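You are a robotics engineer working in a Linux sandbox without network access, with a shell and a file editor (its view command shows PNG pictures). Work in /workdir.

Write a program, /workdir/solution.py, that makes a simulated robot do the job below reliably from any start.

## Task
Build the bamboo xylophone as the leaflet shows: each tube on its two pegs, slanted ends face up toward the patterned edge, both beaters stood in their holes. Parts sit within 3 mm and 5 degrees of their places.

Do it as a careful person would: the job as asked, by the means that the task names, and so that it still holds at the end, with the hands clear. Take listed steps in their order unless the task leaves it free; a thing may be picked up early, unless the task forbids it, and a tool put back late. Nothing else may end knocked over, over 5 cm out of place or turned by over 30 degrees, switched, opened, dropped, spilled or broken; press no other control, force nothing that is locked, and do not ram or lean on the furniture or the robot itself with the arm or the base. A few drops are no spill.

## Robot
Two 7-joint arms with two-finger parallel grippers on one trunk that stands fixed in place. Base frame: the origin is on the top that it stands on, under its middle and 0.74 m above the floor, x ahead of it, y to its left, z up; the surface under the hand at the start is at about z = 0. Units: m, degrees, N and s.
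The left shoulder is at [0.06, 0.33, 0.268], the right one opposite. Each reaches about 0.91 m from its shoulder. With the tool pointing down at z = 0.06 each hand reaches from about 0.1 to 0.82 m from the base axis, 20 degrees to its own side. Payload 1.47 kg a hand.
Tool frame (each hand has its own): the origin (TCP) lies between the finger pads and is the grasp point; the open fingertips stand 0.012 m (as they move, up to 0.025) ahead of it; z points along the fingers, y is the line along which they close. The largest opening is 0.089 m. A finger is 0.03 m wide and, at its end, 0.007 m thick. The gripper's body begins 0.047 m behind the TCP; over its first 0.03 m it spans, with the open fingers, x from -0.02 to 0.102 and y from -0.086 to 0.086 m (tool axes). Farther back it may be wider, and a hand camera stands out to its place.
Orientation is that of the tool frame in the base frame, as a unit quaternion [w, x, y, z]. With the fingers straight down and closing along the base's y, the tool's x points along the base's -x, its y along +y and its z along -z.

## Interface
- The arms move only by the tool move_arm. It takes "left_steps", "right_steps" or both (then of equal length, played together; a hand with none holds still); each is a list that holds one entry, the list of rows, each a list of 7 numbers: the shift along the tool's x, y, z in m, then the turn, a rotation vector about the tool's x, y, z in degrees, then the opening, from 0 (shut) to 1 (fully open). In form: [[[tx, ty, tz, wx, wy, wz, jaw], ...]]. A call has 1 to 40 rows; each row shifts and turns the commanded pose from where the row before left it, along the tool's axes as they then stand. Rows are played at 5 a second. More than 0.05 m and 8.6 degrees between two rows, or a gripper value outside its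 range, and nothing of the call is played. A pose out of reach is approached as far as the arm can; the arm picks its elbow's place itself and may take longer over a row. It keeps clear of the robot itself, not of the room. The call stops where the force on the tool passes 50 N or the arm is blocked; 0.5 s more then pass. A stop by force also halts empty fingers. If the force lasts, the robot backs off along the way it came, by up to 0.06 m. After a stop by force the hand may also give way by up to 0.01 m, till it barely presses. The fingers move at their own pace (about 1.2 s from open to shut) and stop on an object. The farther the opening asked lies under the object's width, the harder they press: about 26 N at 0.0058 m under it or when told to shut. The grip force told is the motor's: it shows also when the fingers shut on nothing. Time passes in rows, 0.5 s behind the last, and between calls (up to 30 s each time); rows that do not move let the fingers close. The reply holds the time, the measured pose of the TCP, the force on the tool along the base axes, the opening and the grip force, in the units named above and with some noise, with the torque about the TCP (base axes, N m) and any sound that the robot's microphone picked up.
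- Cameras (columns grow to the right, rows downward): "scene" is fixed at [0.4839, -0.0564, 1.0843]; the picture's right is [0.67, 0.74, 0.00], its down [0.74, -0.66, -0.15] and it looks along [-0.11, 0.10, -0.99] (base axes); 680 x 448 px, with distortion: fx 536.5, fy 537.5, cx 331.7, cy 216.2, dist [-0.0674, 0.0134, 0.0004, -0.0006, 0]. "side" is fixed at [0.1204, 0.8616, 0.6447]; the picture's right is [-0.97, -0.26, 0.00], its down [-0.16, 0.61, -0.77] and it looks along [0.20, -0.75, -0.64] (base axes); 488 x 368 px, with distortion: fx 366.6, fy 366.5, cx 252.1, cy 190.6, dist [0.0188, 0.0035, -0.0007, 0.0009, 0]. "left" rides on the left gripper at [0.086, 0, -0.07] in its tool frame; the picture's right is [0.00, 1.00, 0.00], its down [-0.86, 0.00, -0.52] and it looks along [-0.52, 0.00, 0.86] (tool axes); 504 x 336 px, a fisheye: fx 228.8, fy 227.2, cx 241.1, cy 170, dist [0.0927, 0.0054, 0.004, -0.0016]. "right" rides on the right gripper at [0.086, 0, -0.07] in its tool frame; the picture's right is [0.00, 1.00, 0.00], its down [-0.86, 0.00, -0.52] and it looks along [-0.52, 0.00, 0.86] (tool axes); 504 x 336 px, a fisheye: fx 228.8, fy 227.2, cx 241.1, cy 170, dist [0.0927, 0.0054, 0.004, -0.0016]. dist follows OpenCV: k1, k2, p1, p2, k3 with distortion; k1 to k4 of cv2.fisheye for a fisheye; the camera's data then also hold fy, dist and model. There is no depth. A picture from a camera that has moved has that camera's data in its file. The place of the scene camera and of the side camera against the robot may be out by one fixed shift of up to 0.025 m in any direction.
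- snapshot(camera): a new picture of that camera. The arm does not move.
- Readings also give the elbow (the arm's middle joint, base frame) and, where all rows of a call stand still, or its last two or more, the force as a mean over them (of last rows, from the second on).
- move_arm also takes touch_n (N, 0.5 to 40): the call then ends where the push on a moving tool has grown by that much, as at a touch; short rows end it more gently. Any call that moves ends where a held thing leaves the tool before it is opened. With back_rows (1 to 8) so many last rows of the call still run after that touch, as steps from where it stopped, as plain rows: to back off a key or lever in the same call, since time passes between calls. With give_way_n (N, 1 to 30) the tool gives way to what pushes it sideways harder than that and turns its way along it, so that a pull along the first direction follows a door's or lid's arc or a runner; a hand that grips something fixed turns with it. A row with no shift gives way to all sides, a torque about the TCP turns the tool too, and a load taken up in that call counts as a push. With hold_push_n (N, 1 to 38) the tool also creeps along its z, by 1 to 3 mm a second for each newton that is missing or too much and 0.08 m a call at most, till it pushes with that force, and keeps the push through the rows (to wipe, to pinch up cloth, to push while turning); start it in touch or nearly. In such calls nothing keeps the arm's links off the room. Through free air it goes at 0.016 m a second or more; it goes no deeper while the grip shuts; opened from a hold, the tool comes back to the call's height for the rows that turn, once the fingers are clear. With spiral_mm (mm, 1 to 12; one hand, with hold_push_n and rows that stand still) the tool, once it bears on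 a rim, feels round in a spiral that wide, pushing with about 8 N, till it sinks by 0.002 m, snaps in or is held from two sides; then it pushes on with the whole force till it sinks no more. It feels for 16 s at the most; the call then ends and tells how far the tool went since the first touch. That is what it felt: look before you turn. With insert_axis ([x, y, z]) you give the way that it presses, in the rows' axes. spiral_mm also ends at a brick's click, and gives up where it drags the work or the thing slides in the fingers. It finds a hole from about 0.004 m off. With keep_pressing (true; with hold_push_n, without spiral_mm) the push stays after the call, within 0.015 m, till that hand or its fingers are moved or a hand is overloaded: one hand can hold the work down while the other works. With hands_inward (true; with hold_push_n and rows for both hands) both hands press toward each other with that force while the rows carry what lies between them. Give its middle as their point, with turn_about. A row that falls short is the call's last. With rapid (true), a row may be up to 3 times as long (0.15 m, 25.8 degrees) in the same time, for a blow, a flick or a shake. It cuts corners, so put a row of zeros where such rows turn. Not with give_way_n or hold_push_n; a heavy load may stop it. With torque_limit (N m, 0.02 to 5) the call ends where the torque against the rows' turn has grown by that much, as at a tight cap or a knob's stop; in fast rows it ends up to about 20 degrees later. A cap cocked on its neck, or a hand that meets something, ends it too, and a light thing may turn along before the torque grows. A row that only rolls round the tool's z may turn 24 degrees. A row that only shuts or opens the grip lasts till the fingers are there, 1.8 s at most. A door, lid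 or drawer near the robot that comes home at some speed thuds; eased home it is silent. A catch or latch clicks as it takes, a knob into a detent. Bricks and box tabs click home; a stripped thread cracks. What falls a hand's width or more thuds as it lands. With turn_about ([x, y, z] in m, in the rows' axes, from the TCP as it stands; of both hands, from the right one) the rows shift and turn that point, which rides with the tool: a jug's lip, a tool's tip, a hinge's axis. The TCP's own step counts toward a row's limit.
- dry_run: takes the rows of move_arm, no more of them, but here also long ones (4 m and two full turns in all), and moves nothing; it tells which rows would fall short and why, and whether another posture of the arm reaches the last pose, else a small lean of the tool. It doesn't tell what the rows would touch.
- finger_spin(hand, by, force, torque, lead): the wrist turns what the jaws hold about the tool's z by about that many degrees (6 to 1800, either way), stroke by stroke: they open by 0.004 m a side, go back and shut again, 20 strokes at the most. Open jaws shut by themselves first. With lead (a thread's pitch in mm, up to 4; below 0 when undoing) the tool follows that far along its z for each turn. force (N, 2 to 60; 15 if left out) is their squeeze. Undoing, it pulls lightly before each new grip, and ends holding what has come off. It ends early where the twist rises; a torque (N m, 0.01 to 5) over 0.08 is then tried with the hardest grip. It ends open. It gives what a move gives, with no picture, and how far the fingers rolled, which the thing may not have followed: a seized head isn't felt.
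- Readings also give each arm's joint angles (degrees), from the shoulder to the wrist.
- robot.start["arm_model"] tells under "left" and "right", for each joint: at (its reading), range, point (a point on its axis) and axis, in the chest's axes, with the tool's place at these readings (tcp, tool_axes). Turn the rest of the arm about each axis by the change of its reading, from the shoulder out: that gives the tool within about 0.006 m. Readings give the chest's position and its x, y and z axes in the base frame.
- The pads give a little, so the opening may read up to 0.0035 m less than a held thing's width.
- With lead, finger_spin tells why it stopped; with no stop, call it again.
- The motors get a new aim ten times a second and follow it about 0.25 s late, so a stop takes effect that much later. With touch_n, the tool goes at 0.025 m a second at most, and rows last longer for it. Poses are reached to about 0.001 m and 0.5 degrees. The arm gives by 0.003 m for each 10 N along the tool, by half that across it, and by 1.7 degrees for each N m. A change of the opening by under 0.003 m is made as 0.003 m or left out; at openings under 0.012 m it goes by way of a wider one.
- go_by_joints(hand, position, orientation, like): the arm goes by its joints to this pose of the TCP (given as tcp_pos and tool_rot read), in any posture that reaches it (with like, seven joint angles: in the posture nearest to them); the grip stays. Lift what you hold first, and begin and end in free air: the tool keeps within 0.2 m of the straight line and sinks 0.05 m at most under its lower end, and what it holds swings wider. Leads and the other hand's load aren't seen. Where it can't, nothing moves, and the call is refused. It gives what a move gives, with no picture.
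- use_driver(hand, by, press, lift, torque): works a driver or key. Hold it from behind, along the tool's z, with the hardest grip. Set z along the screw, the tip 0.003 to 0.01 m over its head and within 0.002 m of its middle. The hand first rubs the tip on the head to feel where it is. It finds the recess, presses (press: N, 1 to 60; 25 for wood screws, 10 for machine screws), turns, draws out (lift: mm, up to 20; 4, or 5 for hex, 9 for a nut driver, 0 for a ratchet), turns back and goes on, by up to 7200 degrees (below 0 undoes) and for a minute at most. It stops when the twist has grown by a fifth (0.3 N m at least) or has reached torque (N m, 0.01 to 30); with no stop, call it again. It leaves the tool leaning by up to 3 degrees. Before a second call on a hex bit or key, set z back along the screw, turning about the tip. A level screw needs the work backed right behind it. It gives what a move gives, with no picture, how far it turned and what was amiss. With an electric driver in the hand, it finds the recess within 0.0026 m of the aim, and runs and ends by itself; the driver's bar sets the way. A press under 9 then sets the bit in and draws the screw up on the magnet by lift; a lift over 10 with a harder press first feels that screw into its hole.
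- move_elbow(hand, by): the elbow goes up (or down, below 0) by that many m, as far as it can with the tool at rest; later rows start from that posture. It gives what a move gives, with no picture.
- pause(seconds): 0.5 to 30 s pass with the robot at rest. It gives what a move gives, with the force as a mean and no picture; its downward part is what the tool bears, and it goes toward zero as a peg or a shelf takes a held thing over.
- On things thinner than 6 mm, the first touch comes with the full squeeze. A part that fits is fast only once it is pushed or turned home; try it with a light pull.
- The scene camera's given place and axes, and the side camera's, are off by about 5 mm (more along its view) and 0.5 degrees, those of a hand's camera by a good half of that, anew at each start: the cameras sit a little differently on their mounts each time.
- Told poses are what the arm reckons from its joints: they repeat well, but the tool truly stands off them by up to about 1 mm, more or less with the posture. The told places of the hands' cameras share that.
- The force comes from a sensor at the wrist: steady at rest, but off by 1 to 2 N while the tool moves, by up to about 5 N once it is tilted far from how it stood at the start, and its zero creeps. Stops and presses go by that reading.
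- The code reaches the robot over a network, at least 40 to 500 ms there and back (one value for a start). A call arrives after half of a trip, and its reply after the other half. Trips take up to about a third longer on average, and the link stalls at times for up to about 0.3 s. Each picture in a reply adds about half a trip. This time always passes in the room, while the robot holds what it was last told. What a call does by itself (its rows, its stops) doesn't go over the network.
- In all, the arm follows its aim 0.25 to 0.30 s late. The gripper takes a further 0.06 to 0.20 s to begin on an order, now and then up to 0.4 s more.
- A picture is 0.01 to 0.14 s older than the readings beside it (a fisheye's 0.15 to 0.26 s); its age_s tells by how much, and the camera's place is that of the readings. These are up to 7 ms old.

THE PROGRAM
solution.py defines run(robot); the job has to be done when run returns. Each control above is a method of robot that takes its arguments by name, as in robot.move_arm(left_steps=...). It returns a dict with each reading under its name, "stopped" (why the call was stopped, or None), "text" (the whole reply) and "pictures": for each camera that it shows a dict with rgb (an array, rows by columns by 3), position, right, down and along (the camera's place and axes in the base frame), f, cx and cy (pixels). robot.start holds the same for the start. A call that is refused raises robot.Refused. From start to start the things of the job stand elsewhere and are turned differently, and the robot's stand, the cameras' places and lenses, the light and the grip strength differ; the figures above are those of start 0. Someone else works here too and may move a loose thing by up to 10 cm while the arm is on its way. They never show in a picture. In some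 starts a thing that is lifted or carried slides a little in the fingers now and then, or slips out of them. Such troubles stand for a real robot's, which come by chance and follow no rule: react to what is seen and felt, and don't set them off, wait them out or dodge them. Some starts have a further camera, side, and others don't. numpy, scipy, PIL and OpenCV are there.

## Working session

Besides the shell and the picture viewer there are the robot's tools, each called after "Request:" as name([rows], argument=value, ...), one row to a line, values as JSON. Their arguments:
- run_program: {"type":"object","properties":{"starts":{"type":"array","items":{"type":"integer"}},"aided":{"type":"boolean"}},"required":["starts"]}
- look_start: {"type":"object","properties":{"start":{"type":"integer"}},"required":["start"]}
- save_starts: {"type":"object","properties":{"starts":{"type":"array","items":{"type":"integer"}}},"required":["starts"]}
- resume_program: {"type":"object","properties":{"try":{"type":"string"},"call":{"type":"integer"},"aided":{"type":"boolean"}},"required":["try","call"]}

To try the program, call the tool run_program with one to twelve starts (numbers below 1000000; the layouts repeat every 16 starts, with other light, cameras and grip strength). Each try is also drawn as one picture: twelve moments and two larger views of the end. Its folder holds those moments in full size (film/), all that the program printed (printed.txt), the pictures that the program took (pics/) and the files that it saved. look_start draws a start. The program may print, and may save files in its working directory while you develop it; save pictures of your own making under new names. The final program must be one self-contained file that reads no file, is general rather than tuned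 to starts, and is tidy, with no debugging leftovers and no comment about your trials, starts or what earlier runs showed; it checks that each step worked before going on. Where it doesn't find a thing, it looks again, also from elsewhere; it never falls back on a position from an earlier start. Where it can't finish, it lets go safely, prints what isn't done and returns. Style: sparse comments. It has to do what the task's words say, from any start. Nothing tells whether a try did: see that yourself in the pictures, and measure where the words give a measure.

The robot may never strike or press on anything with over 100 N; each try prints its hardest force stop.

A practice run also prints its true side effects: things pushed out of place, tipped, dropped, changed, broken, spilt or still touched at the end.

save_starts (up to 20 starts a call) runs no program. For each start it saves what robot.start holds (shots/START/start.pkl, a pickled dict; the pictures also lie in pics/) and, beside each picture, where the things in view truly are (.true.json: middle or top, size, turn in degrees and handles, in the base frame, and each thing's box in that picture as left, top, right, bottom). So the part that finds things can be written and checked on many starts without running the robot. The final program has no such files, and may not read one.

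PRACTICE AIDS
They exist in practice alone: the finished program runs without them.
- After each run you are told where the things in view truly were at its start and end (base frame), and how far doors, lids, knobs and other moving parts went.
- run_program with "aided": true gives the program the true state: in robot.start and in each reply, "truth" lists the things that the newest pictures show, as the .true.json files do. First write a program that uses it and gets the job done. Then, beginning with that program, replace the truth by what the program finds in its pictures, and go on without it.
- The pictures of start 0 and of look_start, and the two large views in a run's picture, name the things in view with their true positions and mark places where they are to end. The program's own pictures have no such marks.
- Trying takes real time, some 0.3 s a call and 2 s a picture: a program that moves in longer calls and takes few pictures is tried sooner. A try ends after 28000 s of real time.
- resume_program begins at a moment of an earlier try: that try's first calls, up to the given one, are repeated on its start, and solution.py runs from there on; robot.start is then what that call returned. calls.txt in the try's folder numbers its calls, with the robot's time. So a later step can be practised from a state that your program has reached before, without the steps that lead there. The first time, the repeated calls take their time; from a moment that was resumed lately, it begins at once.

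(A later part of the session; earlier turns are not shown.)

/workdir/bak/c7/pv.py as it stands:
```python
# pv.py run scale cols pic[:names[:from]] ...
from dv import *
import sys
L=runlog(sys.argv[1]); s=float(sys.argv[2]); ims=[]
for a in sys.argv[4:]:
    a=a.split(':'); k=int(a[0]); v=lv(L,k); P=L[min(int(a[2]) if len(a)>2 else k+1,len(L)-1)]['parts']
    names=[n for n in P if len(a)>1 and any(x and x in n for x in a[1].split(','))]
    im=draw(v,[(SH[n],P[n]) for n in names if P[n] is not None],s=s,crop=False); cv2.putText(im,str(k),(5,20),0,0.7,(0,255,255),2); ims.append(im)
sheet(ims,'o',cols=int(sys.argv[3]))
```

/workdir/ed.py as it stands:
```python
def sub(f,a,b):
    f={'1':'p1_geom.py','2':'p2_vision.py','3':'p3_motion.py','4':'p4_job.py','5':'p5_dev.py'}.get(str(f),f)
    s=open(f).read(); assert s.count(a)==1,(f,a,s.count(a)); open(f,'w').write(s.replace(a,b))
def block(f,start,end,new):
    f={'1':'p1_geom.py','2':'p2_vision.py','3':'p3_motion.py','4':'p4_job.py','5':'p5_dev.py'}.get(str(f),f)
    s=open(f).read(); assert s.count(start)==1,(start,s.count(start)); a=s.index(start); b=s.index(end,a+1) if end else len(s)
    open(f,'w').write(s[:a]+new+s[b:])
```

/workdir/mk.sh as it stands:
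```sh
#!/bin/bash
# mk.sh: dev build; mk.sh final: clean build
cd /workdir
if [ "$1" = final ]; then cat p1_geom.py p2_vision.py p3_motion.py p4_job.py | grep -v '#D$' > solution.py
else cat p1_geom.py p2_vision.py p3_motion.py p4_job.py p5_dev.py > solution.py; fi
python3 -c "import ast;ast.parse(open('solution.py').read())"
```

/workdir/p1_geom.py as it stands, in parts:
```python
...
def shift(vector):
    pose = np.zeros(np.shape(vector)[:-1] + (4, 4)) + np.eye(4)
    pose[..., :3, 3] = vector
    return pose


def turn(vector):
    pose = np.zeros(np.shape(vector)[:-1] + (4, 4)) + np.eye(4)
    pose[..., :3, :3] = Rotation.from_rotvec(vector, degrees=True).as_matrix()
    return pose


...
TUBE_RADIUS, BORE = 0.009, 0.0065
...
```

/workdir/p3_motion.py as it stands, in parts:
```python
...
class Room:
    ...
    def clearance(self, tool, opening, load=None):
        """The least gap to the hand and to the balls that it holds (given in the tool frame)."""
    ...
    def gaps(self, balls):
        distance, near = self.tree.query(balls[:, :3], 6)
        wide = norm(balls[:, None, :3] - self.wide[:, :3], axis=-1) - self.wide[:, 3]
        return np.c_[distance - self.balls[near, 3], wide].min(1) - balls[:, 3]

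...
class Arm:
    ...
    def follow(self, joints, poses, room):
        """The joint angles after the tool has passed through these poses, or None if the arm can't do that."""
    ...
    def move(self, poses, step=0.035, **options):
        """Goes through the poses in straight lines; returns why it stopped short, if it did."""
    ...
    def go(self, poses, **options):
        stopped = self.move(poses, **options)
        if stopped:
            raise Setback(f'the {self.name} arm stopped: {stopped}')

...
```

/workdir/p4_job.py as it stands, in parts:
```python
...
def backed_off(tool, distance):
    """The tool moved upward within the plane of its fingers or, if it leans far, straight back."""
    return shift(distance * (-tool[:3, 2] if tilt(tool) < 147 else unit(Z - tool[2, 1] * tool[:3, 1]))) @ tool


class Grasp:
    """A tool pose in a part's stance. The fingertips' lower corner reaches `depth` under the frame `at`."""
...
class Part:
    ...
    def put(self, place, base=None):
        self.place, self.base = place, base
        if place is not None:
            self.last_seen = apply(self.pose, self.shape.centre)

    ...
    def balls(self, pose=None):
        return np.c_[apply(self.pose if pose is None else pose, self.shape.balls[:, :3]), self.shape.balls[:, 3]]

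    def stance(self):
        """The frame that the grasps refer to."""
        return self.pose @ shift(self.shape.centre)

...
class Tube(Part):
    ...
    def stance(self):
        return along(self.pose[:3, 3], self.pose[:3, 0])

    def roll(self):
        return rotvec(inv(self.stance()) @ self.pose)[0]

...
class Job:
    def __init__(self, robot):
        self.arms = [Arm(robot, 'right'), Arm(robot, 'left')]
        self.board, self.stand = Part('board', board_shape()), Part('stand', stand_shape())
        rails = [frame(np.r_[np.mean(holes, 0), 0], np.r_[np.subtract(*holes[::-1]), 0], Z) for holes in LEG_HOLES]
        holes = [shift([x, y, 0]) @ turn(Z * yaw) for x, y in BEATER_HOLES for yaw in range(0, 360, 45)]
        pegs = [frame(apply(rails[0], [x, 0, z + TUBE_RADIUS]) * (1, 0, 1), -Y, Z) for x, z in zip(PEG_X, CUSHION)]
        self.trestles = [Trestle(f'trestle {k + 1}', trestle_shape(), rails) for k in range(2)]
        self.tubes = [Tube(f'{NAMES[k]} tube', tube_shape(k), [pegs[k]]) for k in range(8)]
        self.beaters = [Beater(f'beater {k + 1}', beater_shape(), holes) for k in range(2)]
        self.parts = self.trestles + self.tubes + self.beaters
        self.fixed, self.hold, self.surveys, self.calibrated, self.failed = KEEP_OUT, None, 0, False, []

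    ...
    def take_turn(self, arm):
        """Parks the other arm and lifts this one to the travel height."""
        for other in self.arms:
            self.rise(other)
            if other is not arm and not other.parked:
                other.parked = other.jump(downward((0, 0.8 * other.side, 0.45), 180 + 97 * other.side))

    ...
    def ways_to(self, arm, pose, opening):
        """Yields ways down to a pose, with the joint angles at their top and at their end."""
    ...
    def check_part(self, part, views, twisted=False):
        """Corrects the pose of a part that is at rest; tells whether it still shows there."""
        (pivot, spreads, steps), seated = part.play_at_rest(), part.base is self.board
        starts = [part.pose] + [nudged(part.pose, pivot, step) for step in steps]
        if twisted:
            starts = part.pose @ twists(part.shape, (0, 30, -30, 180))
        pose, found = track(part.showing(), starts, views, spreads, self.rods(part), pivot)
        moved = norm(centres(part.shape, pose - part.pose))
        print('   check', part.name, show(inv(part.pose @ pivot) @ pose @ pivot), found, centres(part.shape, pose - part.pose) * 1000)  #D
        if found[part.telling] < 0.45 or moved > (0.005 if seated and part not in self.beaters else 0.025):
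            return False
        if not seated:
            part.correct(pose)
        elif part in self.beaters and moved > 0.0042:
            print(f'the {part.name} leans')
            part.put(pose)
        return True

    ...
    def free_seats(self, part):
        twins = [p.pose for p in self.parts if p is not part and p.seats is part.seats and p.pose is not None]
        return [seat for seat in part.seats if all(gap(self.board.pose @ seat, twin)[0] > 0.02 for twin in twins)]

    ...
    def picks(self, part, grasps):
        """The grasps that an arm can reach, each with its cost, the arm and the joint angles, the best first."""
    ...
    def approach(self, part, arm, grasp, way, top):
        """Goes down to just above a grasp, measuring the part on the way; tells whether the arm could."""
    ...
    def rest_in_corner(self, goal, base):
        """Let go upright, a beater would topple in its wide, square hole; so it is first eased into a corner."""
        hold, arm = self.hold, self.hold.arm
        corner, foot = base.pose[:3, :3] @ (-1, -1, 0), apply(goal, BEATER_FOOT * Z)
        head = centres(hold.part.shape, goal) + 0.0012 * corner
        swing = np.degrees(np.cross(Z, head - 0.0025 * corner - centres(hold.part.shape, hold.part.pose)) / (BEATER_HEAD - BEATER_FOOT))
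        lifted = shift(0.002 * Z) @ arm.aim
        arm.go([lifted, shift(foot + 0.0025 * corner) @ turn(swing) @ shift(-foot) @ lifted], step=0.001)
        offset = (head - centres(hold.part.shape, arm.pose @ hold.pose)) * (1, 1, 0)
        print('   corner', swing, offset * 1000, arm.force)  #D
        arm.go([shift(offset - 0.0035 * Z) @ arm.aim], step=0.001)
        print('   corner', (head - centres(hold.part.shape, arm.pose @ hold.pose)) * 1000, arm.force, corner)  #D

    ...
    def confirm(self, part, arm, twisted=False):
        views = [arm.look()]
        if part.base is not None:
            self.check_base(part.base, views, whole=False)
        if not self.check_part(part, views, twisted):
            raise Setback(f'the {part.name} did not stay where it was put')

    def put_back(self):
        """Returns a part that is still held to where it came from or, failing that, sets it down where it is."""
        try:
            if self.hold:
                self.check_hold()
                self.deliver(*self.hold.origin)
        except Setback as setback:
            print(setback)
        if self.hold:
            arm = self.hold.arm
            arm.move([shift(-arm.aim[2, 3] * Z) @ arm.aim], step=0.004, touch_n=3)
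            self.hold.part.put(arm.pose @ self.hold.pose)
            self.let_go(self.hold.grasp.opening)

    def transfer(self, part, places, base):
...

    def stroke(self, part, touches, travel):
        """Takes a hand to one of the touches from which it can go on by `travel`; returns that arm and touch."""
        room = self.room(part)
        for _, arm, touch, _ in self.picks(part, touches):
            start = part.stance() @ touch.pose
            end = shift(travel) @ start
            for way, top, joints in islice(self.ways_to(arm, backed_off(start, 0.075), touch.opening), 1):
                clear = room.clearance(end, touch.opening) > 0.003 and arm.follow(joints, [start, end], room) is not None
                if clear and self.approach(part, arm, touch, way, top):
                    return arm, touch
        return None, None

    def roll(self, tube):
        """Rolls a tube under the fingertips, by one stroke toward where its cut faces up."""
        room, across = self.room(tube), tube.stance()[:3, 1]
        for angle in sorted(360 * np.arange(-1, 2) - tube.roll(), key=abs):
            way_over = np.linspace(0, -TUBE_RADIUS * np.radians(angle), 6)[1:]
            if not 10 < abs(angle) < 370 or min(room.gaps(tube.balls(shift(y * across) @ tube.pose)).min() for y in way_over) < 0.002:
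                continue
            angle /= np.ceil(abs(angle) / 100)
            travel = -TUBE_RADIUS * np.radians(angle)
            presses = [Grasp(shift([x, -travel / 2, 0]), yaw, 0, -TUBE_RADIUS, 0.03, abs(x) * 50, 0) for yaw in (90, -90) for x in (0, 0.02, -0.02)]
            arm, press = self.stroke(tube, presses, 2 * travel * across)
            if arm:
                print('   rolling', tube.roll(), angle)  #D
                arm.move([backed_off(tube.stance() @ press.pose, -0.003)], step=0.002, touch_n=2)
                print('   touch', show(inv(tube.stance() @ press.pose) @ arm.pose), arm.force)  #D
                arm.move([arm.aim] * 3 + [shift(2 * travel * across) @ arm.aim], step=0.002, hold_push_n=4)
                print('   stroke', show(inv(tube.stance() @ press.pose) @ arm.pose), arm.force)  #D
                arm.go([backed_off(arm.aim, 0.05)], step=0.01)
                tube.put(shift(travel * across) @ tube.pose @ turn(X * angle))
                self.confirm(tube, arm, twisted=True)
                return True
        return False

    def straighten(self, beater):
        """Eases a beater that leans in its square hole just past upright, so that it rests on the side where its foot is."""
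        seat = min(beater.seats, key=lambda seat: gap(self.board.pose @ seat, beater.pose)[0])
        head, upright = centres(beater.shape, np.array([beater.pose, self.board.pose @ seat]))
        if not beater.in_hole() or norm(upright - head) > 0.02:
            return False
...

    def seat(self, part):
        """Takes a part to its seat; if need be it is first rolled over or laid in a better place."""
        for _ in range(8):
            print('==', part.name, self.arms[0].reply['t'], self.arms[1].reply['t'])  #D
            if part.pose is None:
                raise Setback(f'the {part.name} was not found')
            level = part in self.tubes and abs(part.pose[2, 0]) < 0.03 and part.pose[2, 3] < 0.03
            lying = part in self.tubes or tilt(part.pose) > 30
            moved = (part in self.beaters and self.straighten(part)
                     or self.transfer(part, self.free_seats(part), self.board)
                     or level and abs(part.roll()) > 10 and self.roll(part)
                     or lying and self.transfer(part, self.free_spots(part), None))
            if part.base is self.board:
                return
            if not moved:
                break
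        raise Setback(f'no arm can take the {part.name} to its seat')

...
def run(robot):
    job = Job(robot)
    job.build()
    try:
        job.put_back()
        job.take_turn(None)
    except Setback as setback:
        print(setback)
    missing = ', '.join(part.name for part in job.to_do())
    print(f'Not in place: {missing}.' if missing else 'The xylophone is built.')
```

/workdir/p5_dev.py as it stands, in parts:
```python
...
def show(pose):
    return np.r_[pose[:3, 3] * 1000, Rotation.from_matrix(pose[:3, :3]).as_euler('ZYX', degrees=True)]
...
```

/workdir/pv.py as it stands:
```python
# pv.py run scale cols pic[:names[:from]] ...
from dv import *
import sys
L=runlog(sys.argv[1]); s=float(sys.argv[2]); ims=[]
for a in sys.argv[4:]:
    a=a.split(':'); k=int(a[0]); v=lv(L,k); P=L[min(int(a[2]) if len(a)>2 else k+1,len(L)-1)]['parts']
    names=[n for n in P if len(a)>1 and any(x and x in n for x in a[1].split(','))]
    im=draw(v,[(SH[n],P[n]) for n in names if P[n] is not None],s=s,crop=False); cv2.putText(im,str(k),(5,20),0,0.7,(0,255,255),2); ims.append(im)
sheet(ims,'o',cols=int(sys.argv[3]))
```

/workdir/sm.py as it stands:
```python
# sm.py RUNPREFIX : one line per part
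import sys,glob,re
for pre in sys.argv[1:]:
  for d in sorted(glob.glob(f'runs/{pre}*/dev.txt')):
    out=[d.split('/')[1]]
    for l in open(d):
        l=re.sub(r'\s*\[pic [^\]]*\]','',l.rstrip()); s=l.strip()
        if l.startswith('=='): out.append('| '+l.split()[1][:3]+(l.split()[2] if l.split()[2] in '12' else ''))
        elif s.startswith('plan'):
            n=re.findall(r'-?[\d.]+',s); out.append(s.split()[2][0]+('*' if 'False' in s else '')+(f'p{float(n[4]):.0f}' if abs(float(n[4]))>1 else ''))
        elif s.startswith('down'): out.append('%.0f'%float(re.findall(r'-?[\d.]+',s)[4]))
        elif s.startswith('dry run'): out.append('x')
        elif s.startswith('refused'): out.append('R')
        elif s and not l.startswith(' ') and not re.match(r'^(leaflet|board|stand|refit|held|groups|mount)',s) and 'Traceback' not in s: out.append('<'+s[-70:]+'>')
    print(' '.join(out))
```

```bash
cd /workdir && python3 - <<'E'
from ed import *
sub(4,"goal) + 0.0012 * corner","goal) + 0.0013 * corner")
sub(4,"moved > 0.0042:","moved > 0.0045:")
block(4,"    def stroke(self, part, touches, travel):","    def seat(self, part):",'''    def roll(self, tube):
        """Rolls a tube under the fingertips, by one stroke toward where its cut faces up."""
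        room, across = self.room(tube), tube.stance()[:3, 1]
        for angle in sorted(360 * np.arange(-1, 2) - tube.roll(), key=abs):
            way_over = np.linspace(0, -TUBE_RADIUS * np.radians(angle), 6)[1:]
            if not 10 < abs(angle) < 370 or min(room.gaps(tube.balls(shift(y * across) @ tube.pose)).min() for y in way_over) < 0.002:
                continue
            angle /= np.ceil(abs(angle) / 100)
            travel = -TUBE_RADIUS * np.radians(angle)
            stroke = shift(2 * travel * across)
            presses = [Grasp(shift([x, -travel / 2, 0]), yaw, 0, -TUBE_RADIUS, 0.03, abs(x) * 50, 0) for yaw in (90, -90) for x in (0, 0.02, -0.02)]
            for _, arm, press, _ in self.picks(tube, presses):
                start = tube.stance() @ press.pose
                way, top, joints = next(self.ways_to(arm, backed_off(start, 0.075), press.opening), [None] * 3)
                clear = way and room.clearance(stroke @ start, press.opening) > 0.003
                if clear and arm.follow(joints, [start, stroke @ start], room) is not None and self.approach(tube, arm, press, way, top):
                    print('   rolling', tube.roll(), angle)  #D
                    arm.move([backed_off(tube.stance() @ press.pose, -0.003)], step=0.002, touch_n=2)
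                    print('   touch', show(inv(tube.stance() @ press.pose) @ arm.pose), arm.force)  #D
                    arm.move([arm.aim] * 3 + [stroke @ arm.aim], step=0.002, hold_push_n=4)
                    print('   stroke', show(inv(tube.stance() @ press.pose) @ arm.pose), arm.force)  #D
                    arm.go([backed_off(arm.aim, 0.05)], step=0.01)
                    tube.put(shift(travel * across) @ tube.pose @ turn(X * angle))
                    self.confirm(tube, arm, twisted=True)
                    return True
        return False

''')
sub(4,"""            moved = (part in self.beaters and self.straighten(part)
                     or self.transfer(part, self.free_seats(part), self.board)
""","""            moved = (self.transfer(part, self.free_seats(part), self.board)
""")
sub(4,"""            except Setback as setback:
                print(f'{setback}; looking again')""","""            except (Setback, self.refusal) as setback:
                print(f'{setback}; looking again')""")
sub(4,"""        self.arms = [Arm(robot, 'right'), Arm(robot, 'left')]
""","""        self.arms, self.refusal = [Arm(robot, 'right'), Arm(robot, 'left')], robot.Refused
""")
sub(4,"""        job.take_turn(None)
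    except Setback as setback:""","""        job.take_turn(None)
    except (Setback, robot.Refused) as setback:""")
E
./mk.sh
```

```text
(no output)
```

Request:
run_program(starts=[12,13,15,16])

```text
start 12: the program ran to its end; ended at 819 s after 547 calls; force stops 0; side effects: none; picture: runs/024_start12/film.png
truly, at the start (base frame, m): xylophone board middle [0.454, 0.092, 0.009], turned -164.0 degrees; trestle middle [0.334, -0.221, 0.07], turned -97.0 degrees; beater middle [0.35, -0.097, 0.063], turned -97.0 degrees; trestle middle [0.382, -0.227, 0.07], turned -97.0 degrees; beater middle [0.397, -0.103, 0.063], turned -97.0 degrees; pink banded bamboo tube middle [0.244, 0.331, 0.009], turned 110.0 degrees; purple banded bamboo tube middle [0.146, 0.016, 0.009], turned -52.0 degrees; blue banded bamboo tube middle [0.2, 0.183, 0.009], turned -29.0 degrees; teal banded bamboo tube middle [0.302, 0.566, 0.009], turned -128.0 degrees; green banded bamboo tube middle [0.137, -0.14, 0.009], turned -58.0 degrees; yellow banded bamboo tube middle [0.352, 0.252, 0.009], turned -95.0 degrees; orange banded bamboo tube middle [0.272, 0.472, 0.009], turned -90.0 degrees; red banded bamboo tube middle [0.289, 0.414, 0.009], turned 76.0 degrees; lantern leaflet middle [0.551, -0.28, 0.133], turned 90.0 degrees; trestle stand middle [0.359, -0.21, 0.009], turned -97.0 degrees; xylophone leaflet middle [0.56, 0.477, 0.133], turned -93.0 degrees
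truly, at the end (base frame, m): xylophone board middle [0.454, 0.092, 0.009], turned -164.0 degrees; trestle middle [0.442, 0.13, 0.07], turned -171.0 degrees; beater middle [0.57, 0.153, 0.063], turned -74.0 degrees; trestle middle [0.464, 0.054, 0.07], turned -157.0 degrees; beater middle [0.583, 0.104, 0.063], turned -75.0 degrees; pink banded bamboo tube middle [0.549, 0.119, 0.066], turned -164.0 degrees; purple banded bamboo tube middle [0.521, 0.111, 0.074], turned -164.0 degrees; blue banded bamboo tube middle [0.495, 0.103, 0.082], turned -164.0 degrees; teal banded bamboo tube middle [0.468, 0.096, 0.09], turned -164.0 degrees; green banded bamboo tube middle [0.442, 0.089, 0.098], turned -164.0 degrees; yellow banded bamboo tube middle [0.414, 0.08, 0.106], turned -164.0 degrees; orange banded bamboo tube middle [0.388, 0.074, 0.114], turned -164.0 degrees; red banded bamboo tube middle [0.361, 0.066, 0.122], turned -164.0 degrees
The xylophone is built.
cpu 75 pics 116

start 13: the program ran to its end; ended at 964 s after 559 calls; force stops 0; side effects: none; picture: runs/024_start13/film.png
truly, at the start (base frame, m): xylophone board middle [0.382, 0.105, 0.009], turned -96.0 degrees; trestle middle [0.341, -0.251, 0.07], turned -78.0 degrees; beater middle [0.317, -0.129, 0.063], turned -78.0 degrees; trestle middle [0.388, -0.241, 0.07], turned -78.0 degrees; beater middle [0.364, -0.119, 0.063], turned -78.0 degrees; pink banded bamboo tube middle [0.253, 0.431, 0.009], turned -85.0 degrees; purple banded bamboo tube middle [0.183, 0.151, 0.009], turned 51.0 degrees; blue banded bamboo tube middle [0.33, 0.329, 0.009], turned -90.0 degrees; teal banded bamboo tube middle [0.331, 0.602, 0.009], turned -85.0 degrees; green banded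 bamboo tube middle [0.208, -0.141, 0.009], turned 2.0 degrees; yellow banded bamboo tube middle [0.309, 0.293, 0.009], turned -90.0 degrees; orange banded bamboo tube middle [0.299, 0.503, 0.009], turned -83.0 degrees; red banded bamboo tube middle [0.318, 0.373, 0.009], turned -95.0 degrees; xylophone leaflet middle [0.559, 0.48, 0.133], turned -90.0 degrees; trestle stand middle [0.362, -0.233, 0.009], turned -78.0 degrees; lantern leaflet middle [0.551, -0.28, 0.133], turned 90.0 degrees
truly, at the end (base frame, m): xylophone board middle [0.381, 0.103, 0.009], turned -96.0 degrees; trestle middle [0.341, 0.106, 0.07], turned -103.0 degrees; beater middle [0.418, 0.227, 0.063], turned -50.0 degrees; trestle middle [0.42, 0.097, 0.07], turned -90.0 degrees; beater middle [0.369, 0.232, 0.063], turned -51.0 degrees; pink banded bamboo tube middle [0.392, 0.201, 0.066], turned -96.0 degrees; purple banded bamboo tube middle [0.389, 0.172, 0.074], turned -96.0 degrees; blue banded bamboo tube middle [0.385, 0.145, 0.082], turned -97.0 degrees; teal banded bamboo tube middle [0.383, 0.117, 0.09], turned -97.0 degrees; green banded bamboo tube middle [0.38, 0.089, 0.098], turned -96.0 degrees; yellow banded bamboo tube middle [0.376, 0.061, 0.106], turned -97.0 degrees; orange banded bamboo tube middle [0.374, 0.034, 0.114], turned -97.0 degrees; red banded bamboo tube middle [0.371, 0.006, 0.122], turned -96.0 degrees
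The xylophone is built.
cpu 78 pics 122

start 15: the program ran to its end; ended at 108 s after 50 calls; force stops 0; side effects: none; picture: runs/024_start15/film.png
truly, at the start (base frame, m): xylophone board middle [0.298, 0.049, 0.009], turned -2.0 degrees; trestle middle [0.364, -0.325, 0.07], turned -92.0 degrees; beater middle [0.37, -0.201, 0.063], turned -92.0 degrees; trestle middle [0.412, -0.327, 0.07], turned -92.0 degrees; beater middle [0.418, -0.202, 0.063], turned -92.0 degrees; pink banded bamboo tube middle [0.327, 0.356, 0.009], turned -73.0 degrees; purple banded bamboo tube middle [0.195, -0.244, 0.009], turned 178.0 degrees; blue banded bamboo tube middle [0.318, 0.236, 0.009], turned -86.0 degrees; teal banded bamboo tube middle [0.338, 0.48, 0.009], turned 12.0 degrees; green banded bamboo tube middle [0.356, -0.123, 0.009], turned 73.0 degrees; yellow banded bamboo tube middle [0.362, 0.188, 0.009], turned -86.0 degrees; orange banded bamboo tube middle [0.41, 0.444, 0.009], turned -1.0 degrees; red banded bamboo tube middle [0.284, 0.287, 0.009], turned -90.0 degrees; trestle stand middle [0.389, -0.313, 0.009], turned -92.0 degrees; lantern leaflet middle [0.551, -0.38, 0.133], turned 90.0 degrees; xylophone leaflet middle [0.566, 0.371, 0.133], turned -91.0 degrees
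truly, at the end (base frame, m): xylophone board middle [0.298, 0.049, 0.009], turned -2.0 degrees; trestle middle [0.364, -0.325, 0.07], turned -92.0 degrees; beater middle [0.37, -0.201, 0.063], turned -92.0 degrees; trestle middle [0.412, -0.327, 0.07], turned -92.0 degrees; beater middle [0.418, -0.202, 0.063], turned -92.0 degrees; pink banded bamboo tube middle [0.327, 0.356, 0.009], turned -73.0 degrees; purple banded bamboo tube middle [0.195, -0.244, 0.009], turned 178.0 degrees; blue banded bamboo tube middle [0.318, 0.236, 0.009], turned -86.0 degrees; teal banded bamboo tube middle [0.338, 0.48, 0.009], turned 12.0 degrees; green banded bamboo tube middle [0.356, -0.123, 0.009], turned 73.0 degrees; yellow banded bamboo tube middle [0.362, 0.188, 0.009], turned -86.0 degrees; orange banded bamboo tube middle [0.41, 0.444, 0.009], turned -1.0 degrees; red banded bamboo tube middle [0.284, 0.287, 0.009], turned -90.0 degrees; xylophone leaflet middle [0.566, 0.371, 0.133], turned -91.0 degrees; gift box leaflet middle [0.551, 0.82, 0.133], turned 90.0 degrees; pink lantern panel middle [0.706, 0.4, 0.063], turned 90.0 degrees
the board or the stand was not found; looking again
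Traceback (most recent call last):
ValueError: matmul: Input operand 0 does not have enough dimensions (has 0, gufunc core with signature (n?,k),(k,m?)->(n?,m?) requires 1)
cpu 13 pics 14

start 16: the program ran to its end; ended at 737 s after 532 calls; force stops 0; side effects: none; picture: runs/024_start16/film.png
truly, at the start (base frame, m): xylophone board middle [0.464, -0.017, 0.009], turned -174.0 degrees; trestle middle [0.354, -0.297, 0.07], turned -86.0 degrees; beater middle [0.347, -0.172, 0.063], turned -86.0 degrees; trestle middle [0.402, -0.293, 0.07], turned -86.0 degrees; beater middle [0.395, -0.169, 0.063], turned -86.0 degrees; pink banded bamboo tube middle [0.368, 0.17, 0.009], turned 101.0 degrees; purple banded bamboo tube middle [0.216, -0.312, 0.009], turned 117.0 degrees; blue banded bamboo tube middle [0.171, 0.168, 0.009], turned -79.0 degrees; teal banded bamboo tube middle [0.29, 0.495, 0.009], turned -128.0 degrees; green banded bamboo tube middle [0.226, -0.169, 0.009], turned -143.0 degrees; yellow banded bamboo tube middle [0.166, -0.011, 0.009], turned -128.0 degrees; orange banded bamboo tube middle [0.313, 0.368, 0.009], turned -98.0 degrees; red banded bamboo tube middle [0.319, 0.316, 0.009], turned -87.0 degrees; trestle stand middle [0.377, -0.282, 0.009], turned -86.0 degrees; lantern leaflet middle [0.551, -0.38, 0.133], turned 90.0 degrees; grooved post middle [0.715, 0.175, 0.073], turned 90.0 degrees
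truly, at the end (base frame, m): xylophone board middle [0.465, -0.017, 0.009], turned -174.0 degrees; trestle middle [0.459, 0.023, 0.07], turned 179.0 degrees; beater middle [0.589, 0.023, 0.063], turned -84.0 degrees; trestle middle [0.468, -0.056, 0.07], turned -167.0 degrees; beater middle [0.594, -0.027, 0.063], turned -84.0 degrees; pink banded bamboo tube middle [0.563, -0.007, 0.066], turned -173.0 degrees; purple banded bamboo tube middle [0.535, -0.01, 0.074], turned -174.0 degrees; blue banded bamboo tube middle [0.507, -0.012, 0.082], turned -174.0 degrees; teal banded bamboo tube middle [0.479, -0.015, 0.09], turned -174.0 degrees; green banded bamboo tube middle [0.452, -0.018, 0.098], turned -174.0 degrees; yellow banded bamboo tube middle [0.423, -0.021, 0.106], turned -174.0 degrees; orange banded bamboo tube middle [0.395, -0.024, 0.114], turned -174.0 degrees; red banded bamboo tube middle [0.368, -0.026, 0.122], turned -174.0 degrees
the beater 1 leans
The xylophone is built.
cpu 65 pics 113
```

```bash
cd /workdir && python3 sm.py 024; ls runs/024_start15; cat runs/024_start15/printed.txt | cut -c1-200; cat runs/024_start15/dev.txt | cut -c1-220; python3 pv.py 024_start15 1.0 3 0 1 2 3 4 5 6 7
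```

```text
024_start12 | tre1 r 1 | tre2 r 1 | pin r x r x rp-15 x lp-15 0 | pur r -0 | blu r 0 | tea l 0 | gre l 0 | yel l 0 | ora l -0 | red lp15 20 -0 | bea1 l -0 | bea2 l 0 <The xylophone is built.>
024_start13 | tre1 r 1 | tre2 r 12 0 7 12 1 13 11 2 | pin lp15 19 -0 | pur r 0 | blu rp-15 0 | tea l 0 | gre l 0 | yel r 0 | ora l 0 | red l 0 | bea1 l 1 | bea2 l 0 <The xylophone is built.>
024_start15 <the board or the stand was not found; looking again> < (has 0, gufunc core with signature (n?,k),(k,m?)->(n?,m?) requires 1)>
024_start16 | tre1 r 1 | tre2 r 1 | pin r 1 | pur l x lp15 1 | blu r 0 | tea l 0 | gre l 0 | yel r -0 | ora l -0 | red r -0 | bea1 r 0 <the beater 1 leans> | bea1 r -0 | bea2 r 1 <The xylophone is built.>
calls.txt
dev.txt
film
film.png
log.pkl
moves.pkl
pics
printed.txt
solution.py
states.pkl
the board or the stand was not found; looking again
Traceback (most recent call last):
ValueError: matmul: Input operand 0 does not have enough dimensions (has 0, gufunc core with signature (n?,k),(k,m?)->(n?,m?) requires 1)
cpu 13 pics 14
   [pic 0 c8 t=14]   [pic 1 c11 t=19]   [pic 2 c14 t=24]   [pic 3 c17 t=28]   [pic 4 c21 t=40]   [pic 5 c24 t=44]   [pic 6 c27 t=49]   [pic 7 c30 t=54]   leaflet 0.74 [ 551.68 -375.14    0.     90.11    0.      0.  ]
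   leaflet 0.71 [565.75 371.12   0.   -91.59   0.     0.  ]
   leaflet 0.56 [ 552.94 -295.63    0.     90.33    0.      0.  ]
   leaflet 0.52 [ 551.79 -439.64    0.     91.83    0.      0.  ]
   leaflet 0.47 [567.29 484.63   0.   -91.89   0.     0.  ]
   leaflet 0.41 [234.95  70.02   0.    -0.82   0.     0.  ]
   leaflet 0.4 [ 554.26 -123.63    0.     88.31    0.      0.  ]
   leaflet 0.39 [615.66 385.42   0.   -88.68   0.     0.  ]
   leaflet 0.37 [565.19 302.63   0.   -90.39   0.     0.  ]
   leaflet 0.34 [ 500.32 -505.99    0.     90.39    0.      0.  ]
   leaflet 0.33 [509.85 485.9    0.    89.16   0.     0.  ]
   leaflet 0.33 [670.48 402.4    0.    87.51   0.     0.  ]
   found board 0.84 [298.15  51.03  -1.53  -1.97  -0.1    0.  ] [0.52 0.63 0.  ] [0.52 0.63 0.  ] [0.57 0.   0.  ]
   found stand 0.51 [ 390.07 -305.77   -1.51  -92.39    0.05   -0.03] [0.39 0.38 0.22] [0.39 0.38 0.22] [0.26 0.06 0.07]
   found stand 0.51 [ 390.07 -305.78   -1.5   -92.4     0.05   -0.03] [0.39 0.38 0.22] [0.39 0.38 0.22] [0.26 0.06 0.07]
   found stand 0.24 [ 632.03 -721.53   -0.1   -90.19   -0.06    0.01] [0.05 0.   0.  ] [0.05 0.   0.  ] [0.03 0.   0.  ]
the board or the stand was not found; looking again
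   [pic 8 c34 t=76]   [pic 9 c37 t=81]   [pic 10 c40 t=87]   [pic 11 c44 t=98]   [pic 12 c47 t=103]   [pic 13 c50 t=107]   leaflet 0.74 [ 551.7  -374.04    0.     89.83    0.      0.  ]
   leaflet 0.71 [564.19 371.25   0.   -91.23   0.     0.  ]
   leaflet 0.54 [ 495.03 -351.85    0.     85.91    0.      0.  ]
   leaflet 0.5 [ 500.6  -351.68    0.     87.77    0.      0.  ]
   leaflet 0.44 [ 48.84  79.94   0.   -90.06   0.     0.  ]
   leaflet 0.44 [ 45.54 204.01   0.   -89.83   0.     0.  ]
   leaflet 0.43 [ 46.14  -1.99   0.   -88.93   0.     0.  ]
   leaflet 0.4 [534.24 412.38   0.    89.43   0.     0.  ]
   leaflet 0.38 [534.39 -42.62   0.   -90.49   0.     0.  ]
   leaflet 0.37 [564.87 262.85   0.   -93.     0.     0.  ]
   leaflet 0.36 [567.52 478.85   0.   -91.5    0.     0.  ]
   leaflet 0.35 [ 549.51 -291.03    0.     90.13    0.      0.  ]
Traceback (most recent call last):
  File "solution.py", line 1706, in run
    _run(robot)
    ~~~~^^^^^^^
  File "solution.py", line 1636, in run
    job.build()
    ~~~~~~~~~^^
  File "solution.py", line 1624, in build
    self.take_stock(part) if self.calibrated else self.get_to_know()
                                                  ~~~~~~~~~~~~~~~~^^
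  File "solution.py", line 1324, in get_to_know
    if not (self.find_base(self.board, every) and self.find_base(self.stand, every)):
            ~~~~~~~~~~~~~~^^^^^^^^^^^^^^^^^^^
  File "solution.py", line 1233, in find_base
    if base.place is not None and self.check_base(base, views):
                                  ~~~~~~~~~~~~~~~^^^^^^^^^^^^^
  File "solution.py", line 1225, in check_base
    pose, found = fit(base.shape, flat(base.pose), views, ON_TABLE, self.rods(*members), [(p.shape, p.place) for p in members],
                                                                    ~~~~~~~~~^^^^^^^^^^
  File "solution.py", line 1126, in rods
    return np.vstack([NO_RODS] + [placed_rods(p.shape, p.pose) for p in self.parts if p.pose is not None and p not in without])
                                                                                      ^^^^^^
  File "solution.py", line 979, in pose
    return on(self.base, self.place)
  File "solution.py", line 945, in on
    return place if base is None else base.pose @ place
                                      ~~~~~~~~~~^~~~~~~
ValueError: matmul: Input operand 0 does not have enough dimensions (has 0, gufunc core with signature (n?,k),(k,m?)->(n?,m?) requires 1)
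```

View /workdir/v/o.png

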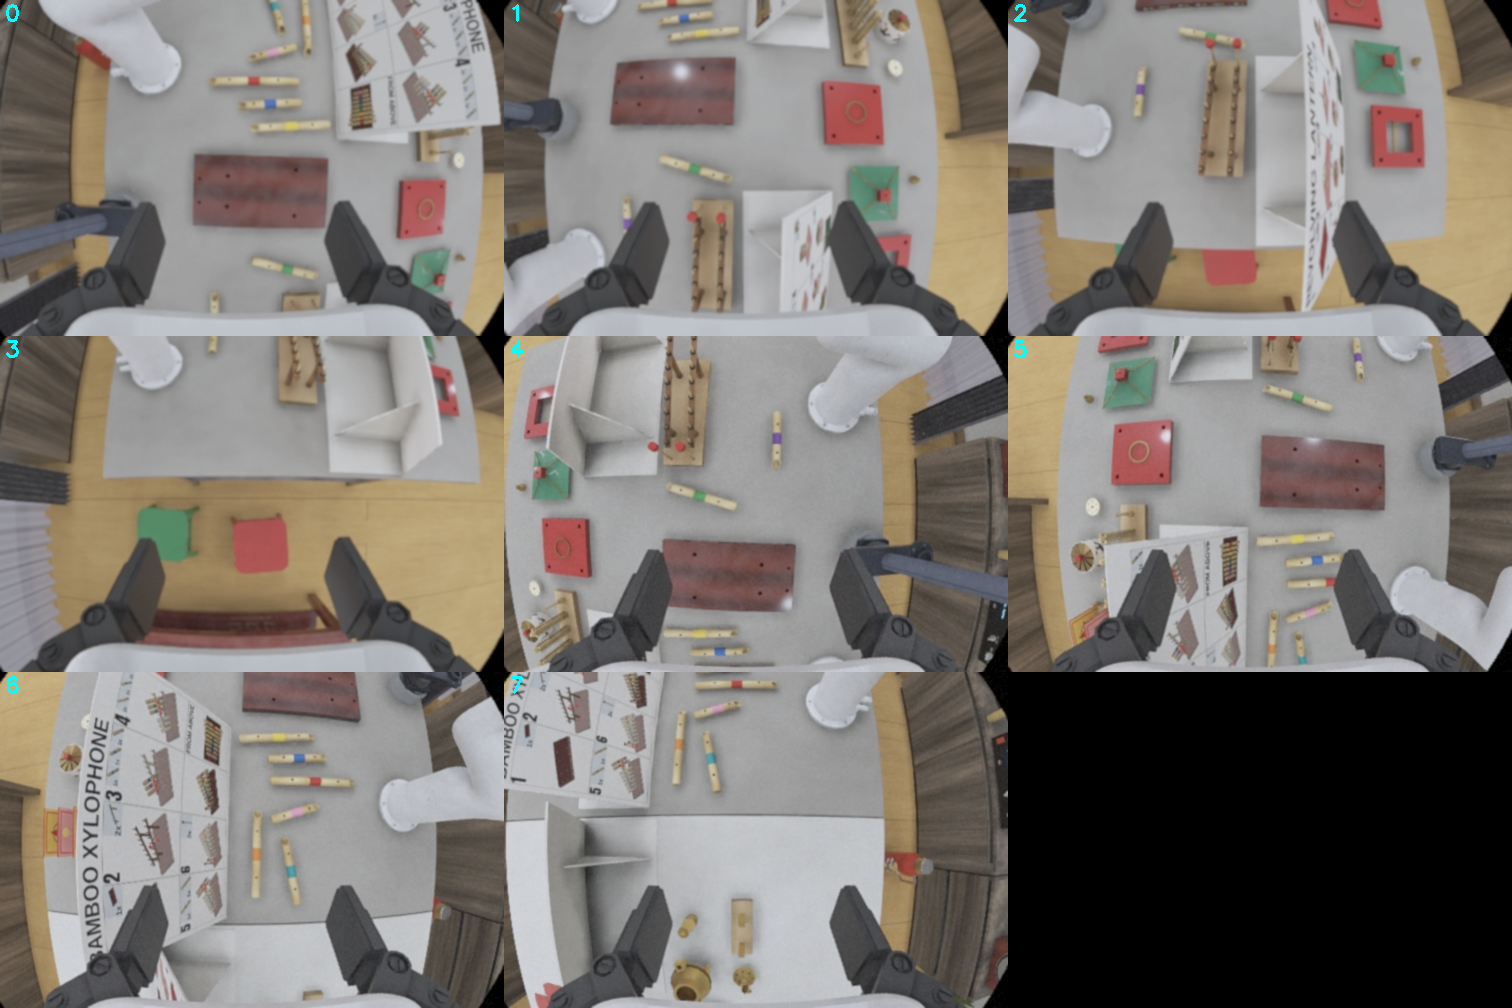

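```bash
cd /workdir && grep -h -e ' mount' -e 'found board' -e 'found stand' runs/0{08,09,12,24}*/dev.txt | sed 's/ *\[pic [^]]*\]//g' | cut -c1-150 | awk '/found/{ if ($3>0.45) print; next} {print}'; awk '/^== trestle 2/{p=1} /^== pink/{p=0} p' runs/024_start13/dev.txt | cut -c1-170
```

```text
   mount left [-2.2  -0.82 -0.12  0.22  0.   -0.03] [ 293.98   71.01    0.05 -167.78    0.01   -0.02] 0.9853448275862069
   mount right [-0.01 -2.21 -5.35  0.15  0.15  0.06] [ 293.45   71.57   -0.03 -167.53    0.03   -0.01] 0.9910714285714286
   mount left [-0.16 -0.4  -1.87 -0.02 -0.03 -0.24] [437.64  -4.32   0.    23.05   0.01  -0.  ] 0.9925023430178069
   mount right [-2.86  3.89 -5.14  0.12  0.15  0.16] [437.37  -3.32  -0.07  23.17   0.02   0.01] 0.9947862356621481
   mount left [-1.42  0.67  1.47  0.08  0.36 -0.08] [433.99 -11.3    0.01 173.4   -0.     0.01] 0.9980544747081712
   mount right [ 0.4   1.58  0.98  0.09  0.01 -0.3 ] [433.92 -11.32  -0.02 173.58   0.01  -0.  ] 0.9741131351869607
   mount left [-1.89 -0.91  0.09  0.2   0.02  0.  ] [ 293.77   70.77    0.06 -167.78    0.     -0.  ] 0.9844961240310077
   mount right [ 0.1  -2.21 -5.36  0.19  0.1   0.09] [ 293.44   71.75    0.   -167.61    0.03   -0.01] 0.9892857142857143
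   mount left [-0.16 -0.04  1.24 -0.07  0.06 -0.16] [257.9   78.76  -0.   164.31  -0.01  -0.02] 0.9733905579399141
   mount right [ 3.05  1.34  3.12  0.13  0.04 -0.23] [256.7   78.35  -0.01 164.23   0.01  -0.  ] 0.9944237918215614
   mount left [ 5.37 -0.11  7.33 -0.03 -0.09 -0.02] [405.45  31.85  -0.01 173.95  -0.01   0.01] 0.9913957934990439
   mount right [ 1.55  0.61 -3.95  0.22 -0.03 -0.31] [404.99  31.68  -0.01 174.02  -0.     0.01] 0.9961202715809894
   mount left [-2.57  0.49 -1.21  0.55 -0.01  0.03] [452.39  -8.56  -0.04  -0.36   0.01  -0.01] 0.9922254616132167
   mount right [ 0.8  -1.53  0.15 -0.33  0.41  0.07] [451.95  -8.67  -0.04  -0.33  -0.    -0.02] 0.9858223062381852
   found board 0.81 [ 450.42 -213.24    2.17 -175.14   -0.05    0.01] [0.65 0.55 0.  ] [0.59 0.04 0.  ] [0.65 0.55 0.  ]
   found stand 0.67 [ 292.19 -526.34    0.73 -110.73    0.     -0.13] [0.61 0.49 0.26] [0.61 0.49 0.26] [0.35 0.14 0.  ]
   mount left [ 1.3  -0.88 -2.47  0.28 -0.04  0.09] [ 455.31 -213.81   -0.03 -175.61   -0.02   -0.01] 0.943758573388203
   mount right [-0.3  -0.34  2.82  0.19  0.66 -0.04] [ 455.87 -213.43   -0.04 -175.23    0.01    0.  ] 0.9907407407407407
   found stand 0.77 [ 297.3  -527.56   -1.61 -111.19   -0.     -0.17] [0.4  0.96 0.14] [0.4  0.96 0.14] [0.74 0.   0.  ]
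   found stand 0.76 [ 297.29 -527.56   -1.61 -111.19   -0.     -0.17] [0.4  0.96 0.14] [0.4  0.96 0.14] [0.74 0.   0.  ]
   found stand 0.76 [ 297.29 -527.56   -1.61 -111.19    0.     -0.17] [0.4  0.96 0.14] [0.4  0.96 0.14] [0.74 0.   0.  ]
   found board 0.81 [342.75  85.58  -1.09 -93.32   0.    -0.01] [0.64 0.61 0.  ] [0.66 0.01 0.  ] [0.64 0.61 0.  ]
   found stand 0.66 [ 350.7  -245.15    0.62  -89.13    0.01   -0.02] [0.5  0.26 0.  ] [0.5  0.26 0.  ] [0.16 0.06 0.  ]
   mount left [ 0.48 -3.46 -1.29 -0.1   0.04  0.06] [341.79  81.55   0.   -93.22   0.01  -0.  ] 0.9880952380952381
   mount right [ 0.87 -0.45 -1.22 -0.12  0.26 -0.04] [341.46  82.18   0.05 -93.1    0.02   0.02] 0.9979612640163099
   found stand 0.88 [ 353.22 -247.53   -1.36  -89.44    0.14   -0.22] [0.41 0.89 0.08] [0.41 0.89 0.08] [0.37 0.   0.  ]
   found stand 0.88 [ 353.22 -247.53   -1.36  -89.43    0.14   -0.22] [0.41 0.88 0.08] [0.41 0.88 0.08] [0.37 0.   0.  ]
   found stand 0.88 [ 353.22 -247.53   -1.36  -89.44    0.14   -0.22] [0.41 0.89 0.08] [0.41 0.89 0.08] [0.37 0.   0.  ]
   found board 0.81 [ 453.47   89.22    2.86 -163.86    0.01   -0.06] [0.72 0.69 0.  ] [0.72 0.69 0.  ] [0.73 0.01 0.  ]
   found stand 0.54 [ 360.77 -209.     -0.14  -96.77   -0.01   -0.05] [0.61 0.4  0.08] [0.61 0.4  0.08] [0.19 0.08 0.02]
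   mount left [ 0.27  2.83  5.58  0.33 -0.23 -0.1 ] [ 454.39   92.39   -0.01 -164.08    0.01   -0.01] 0.9844748858447488
   mount right [-1.24  0.85 -2.79  0.22 -0.06 -0.06] [ 453.91   92.49    0.02 -164.21    0.01    0.  ] 0.97918637653737
   found board 0.84 [381.44 105.03  -0.7  -96.33   0.01  -0.01] [0.63 0.58 0.  ] [0.63 0.02 0.  ] [0.63 0.58 0.  ]
   found stand 0.54 [ 363.49 -226.72    0.28  -78.41    0.03   -0.02] [0.47 0.49 0.18] [0.47 0.49 0.18] [0.27 0.08 0.07]
   mount left [-0.66  0.2  -0.65  0.02 -0.06  0.03] [382.46 105.05   0.01 -96.34   0.01  -0.  ] 0.9841565703634669
   mount right [ 0.65  4.72  2.65  0.36 -0.34 -0.21] [383.3  105.57   0.01 -96.52   0.01   0.02] 0.9876288659793815
   found board 0.84 [298.15  51.03  -1.53  -1.97  -0.1    0.  ] [0.52 0.63 0.  ] [0.52 0.63 0.  ] [0.57 0.   0.  ]
   found stand 0.51 [ 390.07 -305.77   -1.51  -92.39    0.05   -0.03] [0.39 0.38 0.22] [0.39 0.38 0.22] [0.26 0.06 0.07]
   found stand 0.51 [ 390.07 -305.78   -1.5   -92.4     0.05   -0.03] [0.39 0.38 0.22] [0.39 0.38 0.22] [0.26 0.06 0.07]
   found board 0.75 [ 464.67  -13.69   -0.99 -173.82    0.03   -0.01] [0.76 0.78 0.  ] [0.76 0.   0.  ] [0.76 0.78 0.  ]
   found stand 0.6 [ 376.02 -279.38    1.39  -86.52   -0.04   -0.05] [0.56 0.45 0.15] [0.56 0.45 0.15] [0.23 0.08 0.05]
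   mount left [-2.07 -1.68 -2.7  -0.    0.35  0.14] [ 464.24  -16.48   -0.05 -173.75    0.     -0.  ] 0.9759704251386322
   mount right [-0.19  1.27  4.46  0.09  0.17  0.06] [ 464.27  -17.03   -0.01 -173.84    0.02    0.01] 0.9838862559241706
== trestle 2 188.6 91.7
   options 14 14
   plan True right [ -0.     0.    14.98 180.     0.   180.  ] 0.37 [ 15.09 -35.16   0.41 124.9    0.27  90.28 -86.  ] [ 30.93  19.58  28.2  113.57 -12.11  49.66 -11.  ] 
   off [ 2.11 -1.06  0.41  0.   -0.24  0.08] None
   [pic 23 c106 t=201]   check trestle 2 [-0.95  0.8  -0.31  0.28  0.18  0.52] [0.74 0.65 0.  ] [ 0.6   1.09 -0.31]
   [pic 24 c109 t=206]   check trestle 2 [-0.08 -0.21  0.18 -0.08 -0.01 -0.5 ] [0.62 0.7  0.  ] [-0.22  0.03  0.18]
   at pick [ 0.98  0.45  0.03  0.19 -0.03  0.14] [0.1 0.2 0.1]
   gripped 0.0112 [0.2 0.3 0.3] [ 1.05  0.57 -0.07  0.02 -0.04 -0.02]
   [pic 25 c116 t=217]   held [-0.25 -0.05 -0.16 -0.56 -0.16 -0.41] [0.62 0.53 0.  ] 0.0112
   [pic 26 c120 t=226]   held [-0.44  0.16 -1.46  0.03  3.46  0.48] [0.6  0.42 0.  ] 0.0112
   base board [-0.24  0.04  0.28 -0.01 -0.01 -0.03] [0.88 0.78 0.  ]
   align [-6.9  15.63 24.86  0.04  3.52  0.51]
   [pic 27 c123 t=230]   held [ 0.54  0.04 -0.6   0.   -0.87  0.44] [0.61 0.53 0.  ] 0.0112
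   base board [-0.4   0.13  0.12 -0.03  0.03 -0.  ] [0.86 0.   0.  ]
   align [ 2.33  0.88 17.05 -0.05 -1.03  0.41]
   down 0.0 0.0 [-0.16  0.63 11.61] [ 0.5 -0.4  0. ] stopped in row 5 (right hand): the force on the tool changed by as much as was a
   [pic 28 c127 t=236]   held [ 0.04  0.01  0.13 -0.13 -0.28 -0.34] [0.6 0.5 0. ] 0.0112
   is at [-0.17 -0.92 11.94 -0.18 -0.38 -0.36]
   [pic 29 c131 t=242]   held [ 0.05 -0.06 -0.14 -0.05 -0.26 -0.13] [0.59 0.47 0.  ] 0.0112
   base board [ 0.34 -0.18 -0.01  0.01 -0.01 -0.01] [0.87 0.   0.  ]
   align [ 0.43  0.43 17.6  -0.23 -0.09 -0.07]
   down 0.0 0.0 [ 0.46 -0.31  0.5 ] [0.2 0.2 0.6] stopped in row 13 (right hand): the force on the tool changed by as much as was 
   [pic 30 c135 t=249]   held [-1.39 -0.07  1.48  0.09  1.68 -0.22] [0.65 0.47 0.  ] 0.0112
   is at [-3.66 -0.01  2.12 -0.06  1.75 -0.31]
   [pic 31 c139 t=255]   held [ 1.5   0.08 -1.45 -0.04 -1.79  0.41] [0.57 0.5  0.  ] 0.0112
   base board [ 0.08 -0.18 -0.02  0.01 -0.    0.01] [0.88 0.   0.  ]
   align [ 4.01  0.65 16.38 -0.1  -1.52  0.69]
   down 0.0013 0.0 [-0.52 -0.9   7.  ] [ 0.1  0.  -0.3] stopped in row 9 (right hand): the force on the tool changed by as much as was a
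   [pic 32 c143 t=262]   held [-0.88 -0.03  0.91  0.11  1.25 -0.02] [0.62 0.47 0.  ] 0.0112
   is at [-0.95  0.18  8.44  0.18  1.48  0.29]
   [pic 33 c147 t=267]   held [ 1.38  0.04 -1.21 -0.02 -1.53  0.25] [0.6  0.61 0.  ] 0.0112
   base board [ 0.58 -0.19  0.05  0.16  0.   -0.  ] [0.88 0.   0.  ]
   align [ 2.99  0.07 17.5  -0.01 -1.68 -0.  ]
   down -0.0013 0.0 [ 0.03  0.48 12.1 ] [0.3 0.2 0.5] stopped in row 6 (right hand): the force on the tool changed by as much as was a
   [pic 34 c151 t=273]   held [-0.92  0.01  0.67  0.    0.49  0.05] [0.59 0.53 0.  ] 0.0112
   is at [-2.73 -0.55 12.78 -0.02  0.15 -0.36]
   [pic 35 c155 t=279]   held [ 0.37 -0.   -0.27  0.01 -0.1  -0.  ] [0.63 0.53 0.  ] 0.0112
   base board [ 0.71 -0.05 -0.14 -0.14 -0.04 -0.  ] [0.87 0.   0.  ]
   align [-0.28 -0.92 17.84  0.06  0.09 -0.36]
   down 0.0 0.0013 [-0.06 -0.4   0.96] [ 0.3 -0.1  0.9] stopped in row 13 (right hand): the force on the tool changed by as much as was 
   [pic 36 c159 t=286]   held [-1.35 -0.09  1.43 -0.01  1.55 -0.46] [0.67 0.47 0.  ] 0.0112
   is at [-3.34 -0.02  2.62  0.11  1.89 -0.77]
   [pic 37 c163 t=292]   held [ 1.61  0.05 -1.45 -0.01 -1.54  0.36] [0.65 0.63 0.  ] 0.0112
   base board [ 0.63 -0.47  0.06  0.13  0.04  0.  ] [0.86 0.   0.  ]
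   align [ 3.25  0.44 16.71  0.01 -1.72  0.33]
   down 0.0 -0.0013 [-0.53  0.02 12.51] [ 0.  -0.1  0.5] stopped in row 5 (right hand): the force on the tool changed by as much as was a
   [pic 38 c167 t=298]   held [-0.28  0.04 -0.01 -0.02 -0.26  0.21] [0.61 0.45 0.  ] 0.0112
   is at [ 0.13 -1.58 12.51 -0.01 -0.23  0.16]
   [pic 39 c171 t=303]   held [ 0.36  0.02 -0.32  0.   -0.28  0.12] [0.66 0.5  0.  ] 0.0112
   base board [ 0.07  0.24  0.14 -0.03 -0.02  0.  ] [0.87 0.   0.  ]
   align [ 1.17  0.49 18.15  0.02 -0.49  0.28]
   down 0.0026 0.0 [ 0.32  0.38 11.14] [0.5 1.1 0.3] stopped in row 6 (right hand): the force on the tool changed by as much as was a
   [pic 40 c175 t=309]   held [-0.82 -0.05  1.07  0.03  1.37 -0.39] [0.67 0.5  0.  ] 0.0112
   is at [-0.46  0.01 12.63  0.14  1.61 -0.12]
   [pic 41 c179 t=315]   held [ 0.44  0.05 -0.53 -0.01 -0.79  0.27] [0.61 0.5  0.  ] 0.0112
   base board [ 0.55 -0.15 -0.28  0.08  0.   -0.  ] [0.88 0.   0.  ]
   align [ 2.24  0.26 18.3  -0.03 -0.98  0.04]
   down -0.0026 0.0 [-0.43 -1.2   1.76] [ 0.6 -0.8  0.6] stopped in row 13 (right hand): the force on the tool changed by as much as was 
   [pic 42 c183 t=322]   held [-0.43 -0.18  0.47 -0.02  0.82 -0.35] [0.67 0.42 0.  ] 0.0112
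   is at [-2.33 -0.77  2.23 -0.05  0.48 -0.38]
   [pic 43 c187 t=328]   base board [-0.55 -0.    0.06 -0.08 -0.01  0.01] [0.8 0.  0. ]
   check trestle 2 [ 0.32 -0.4   0.11  0.16 -0.05  0.34] [0.79 0.67 0.  ] [-0.46 -0.22  0.11]
```

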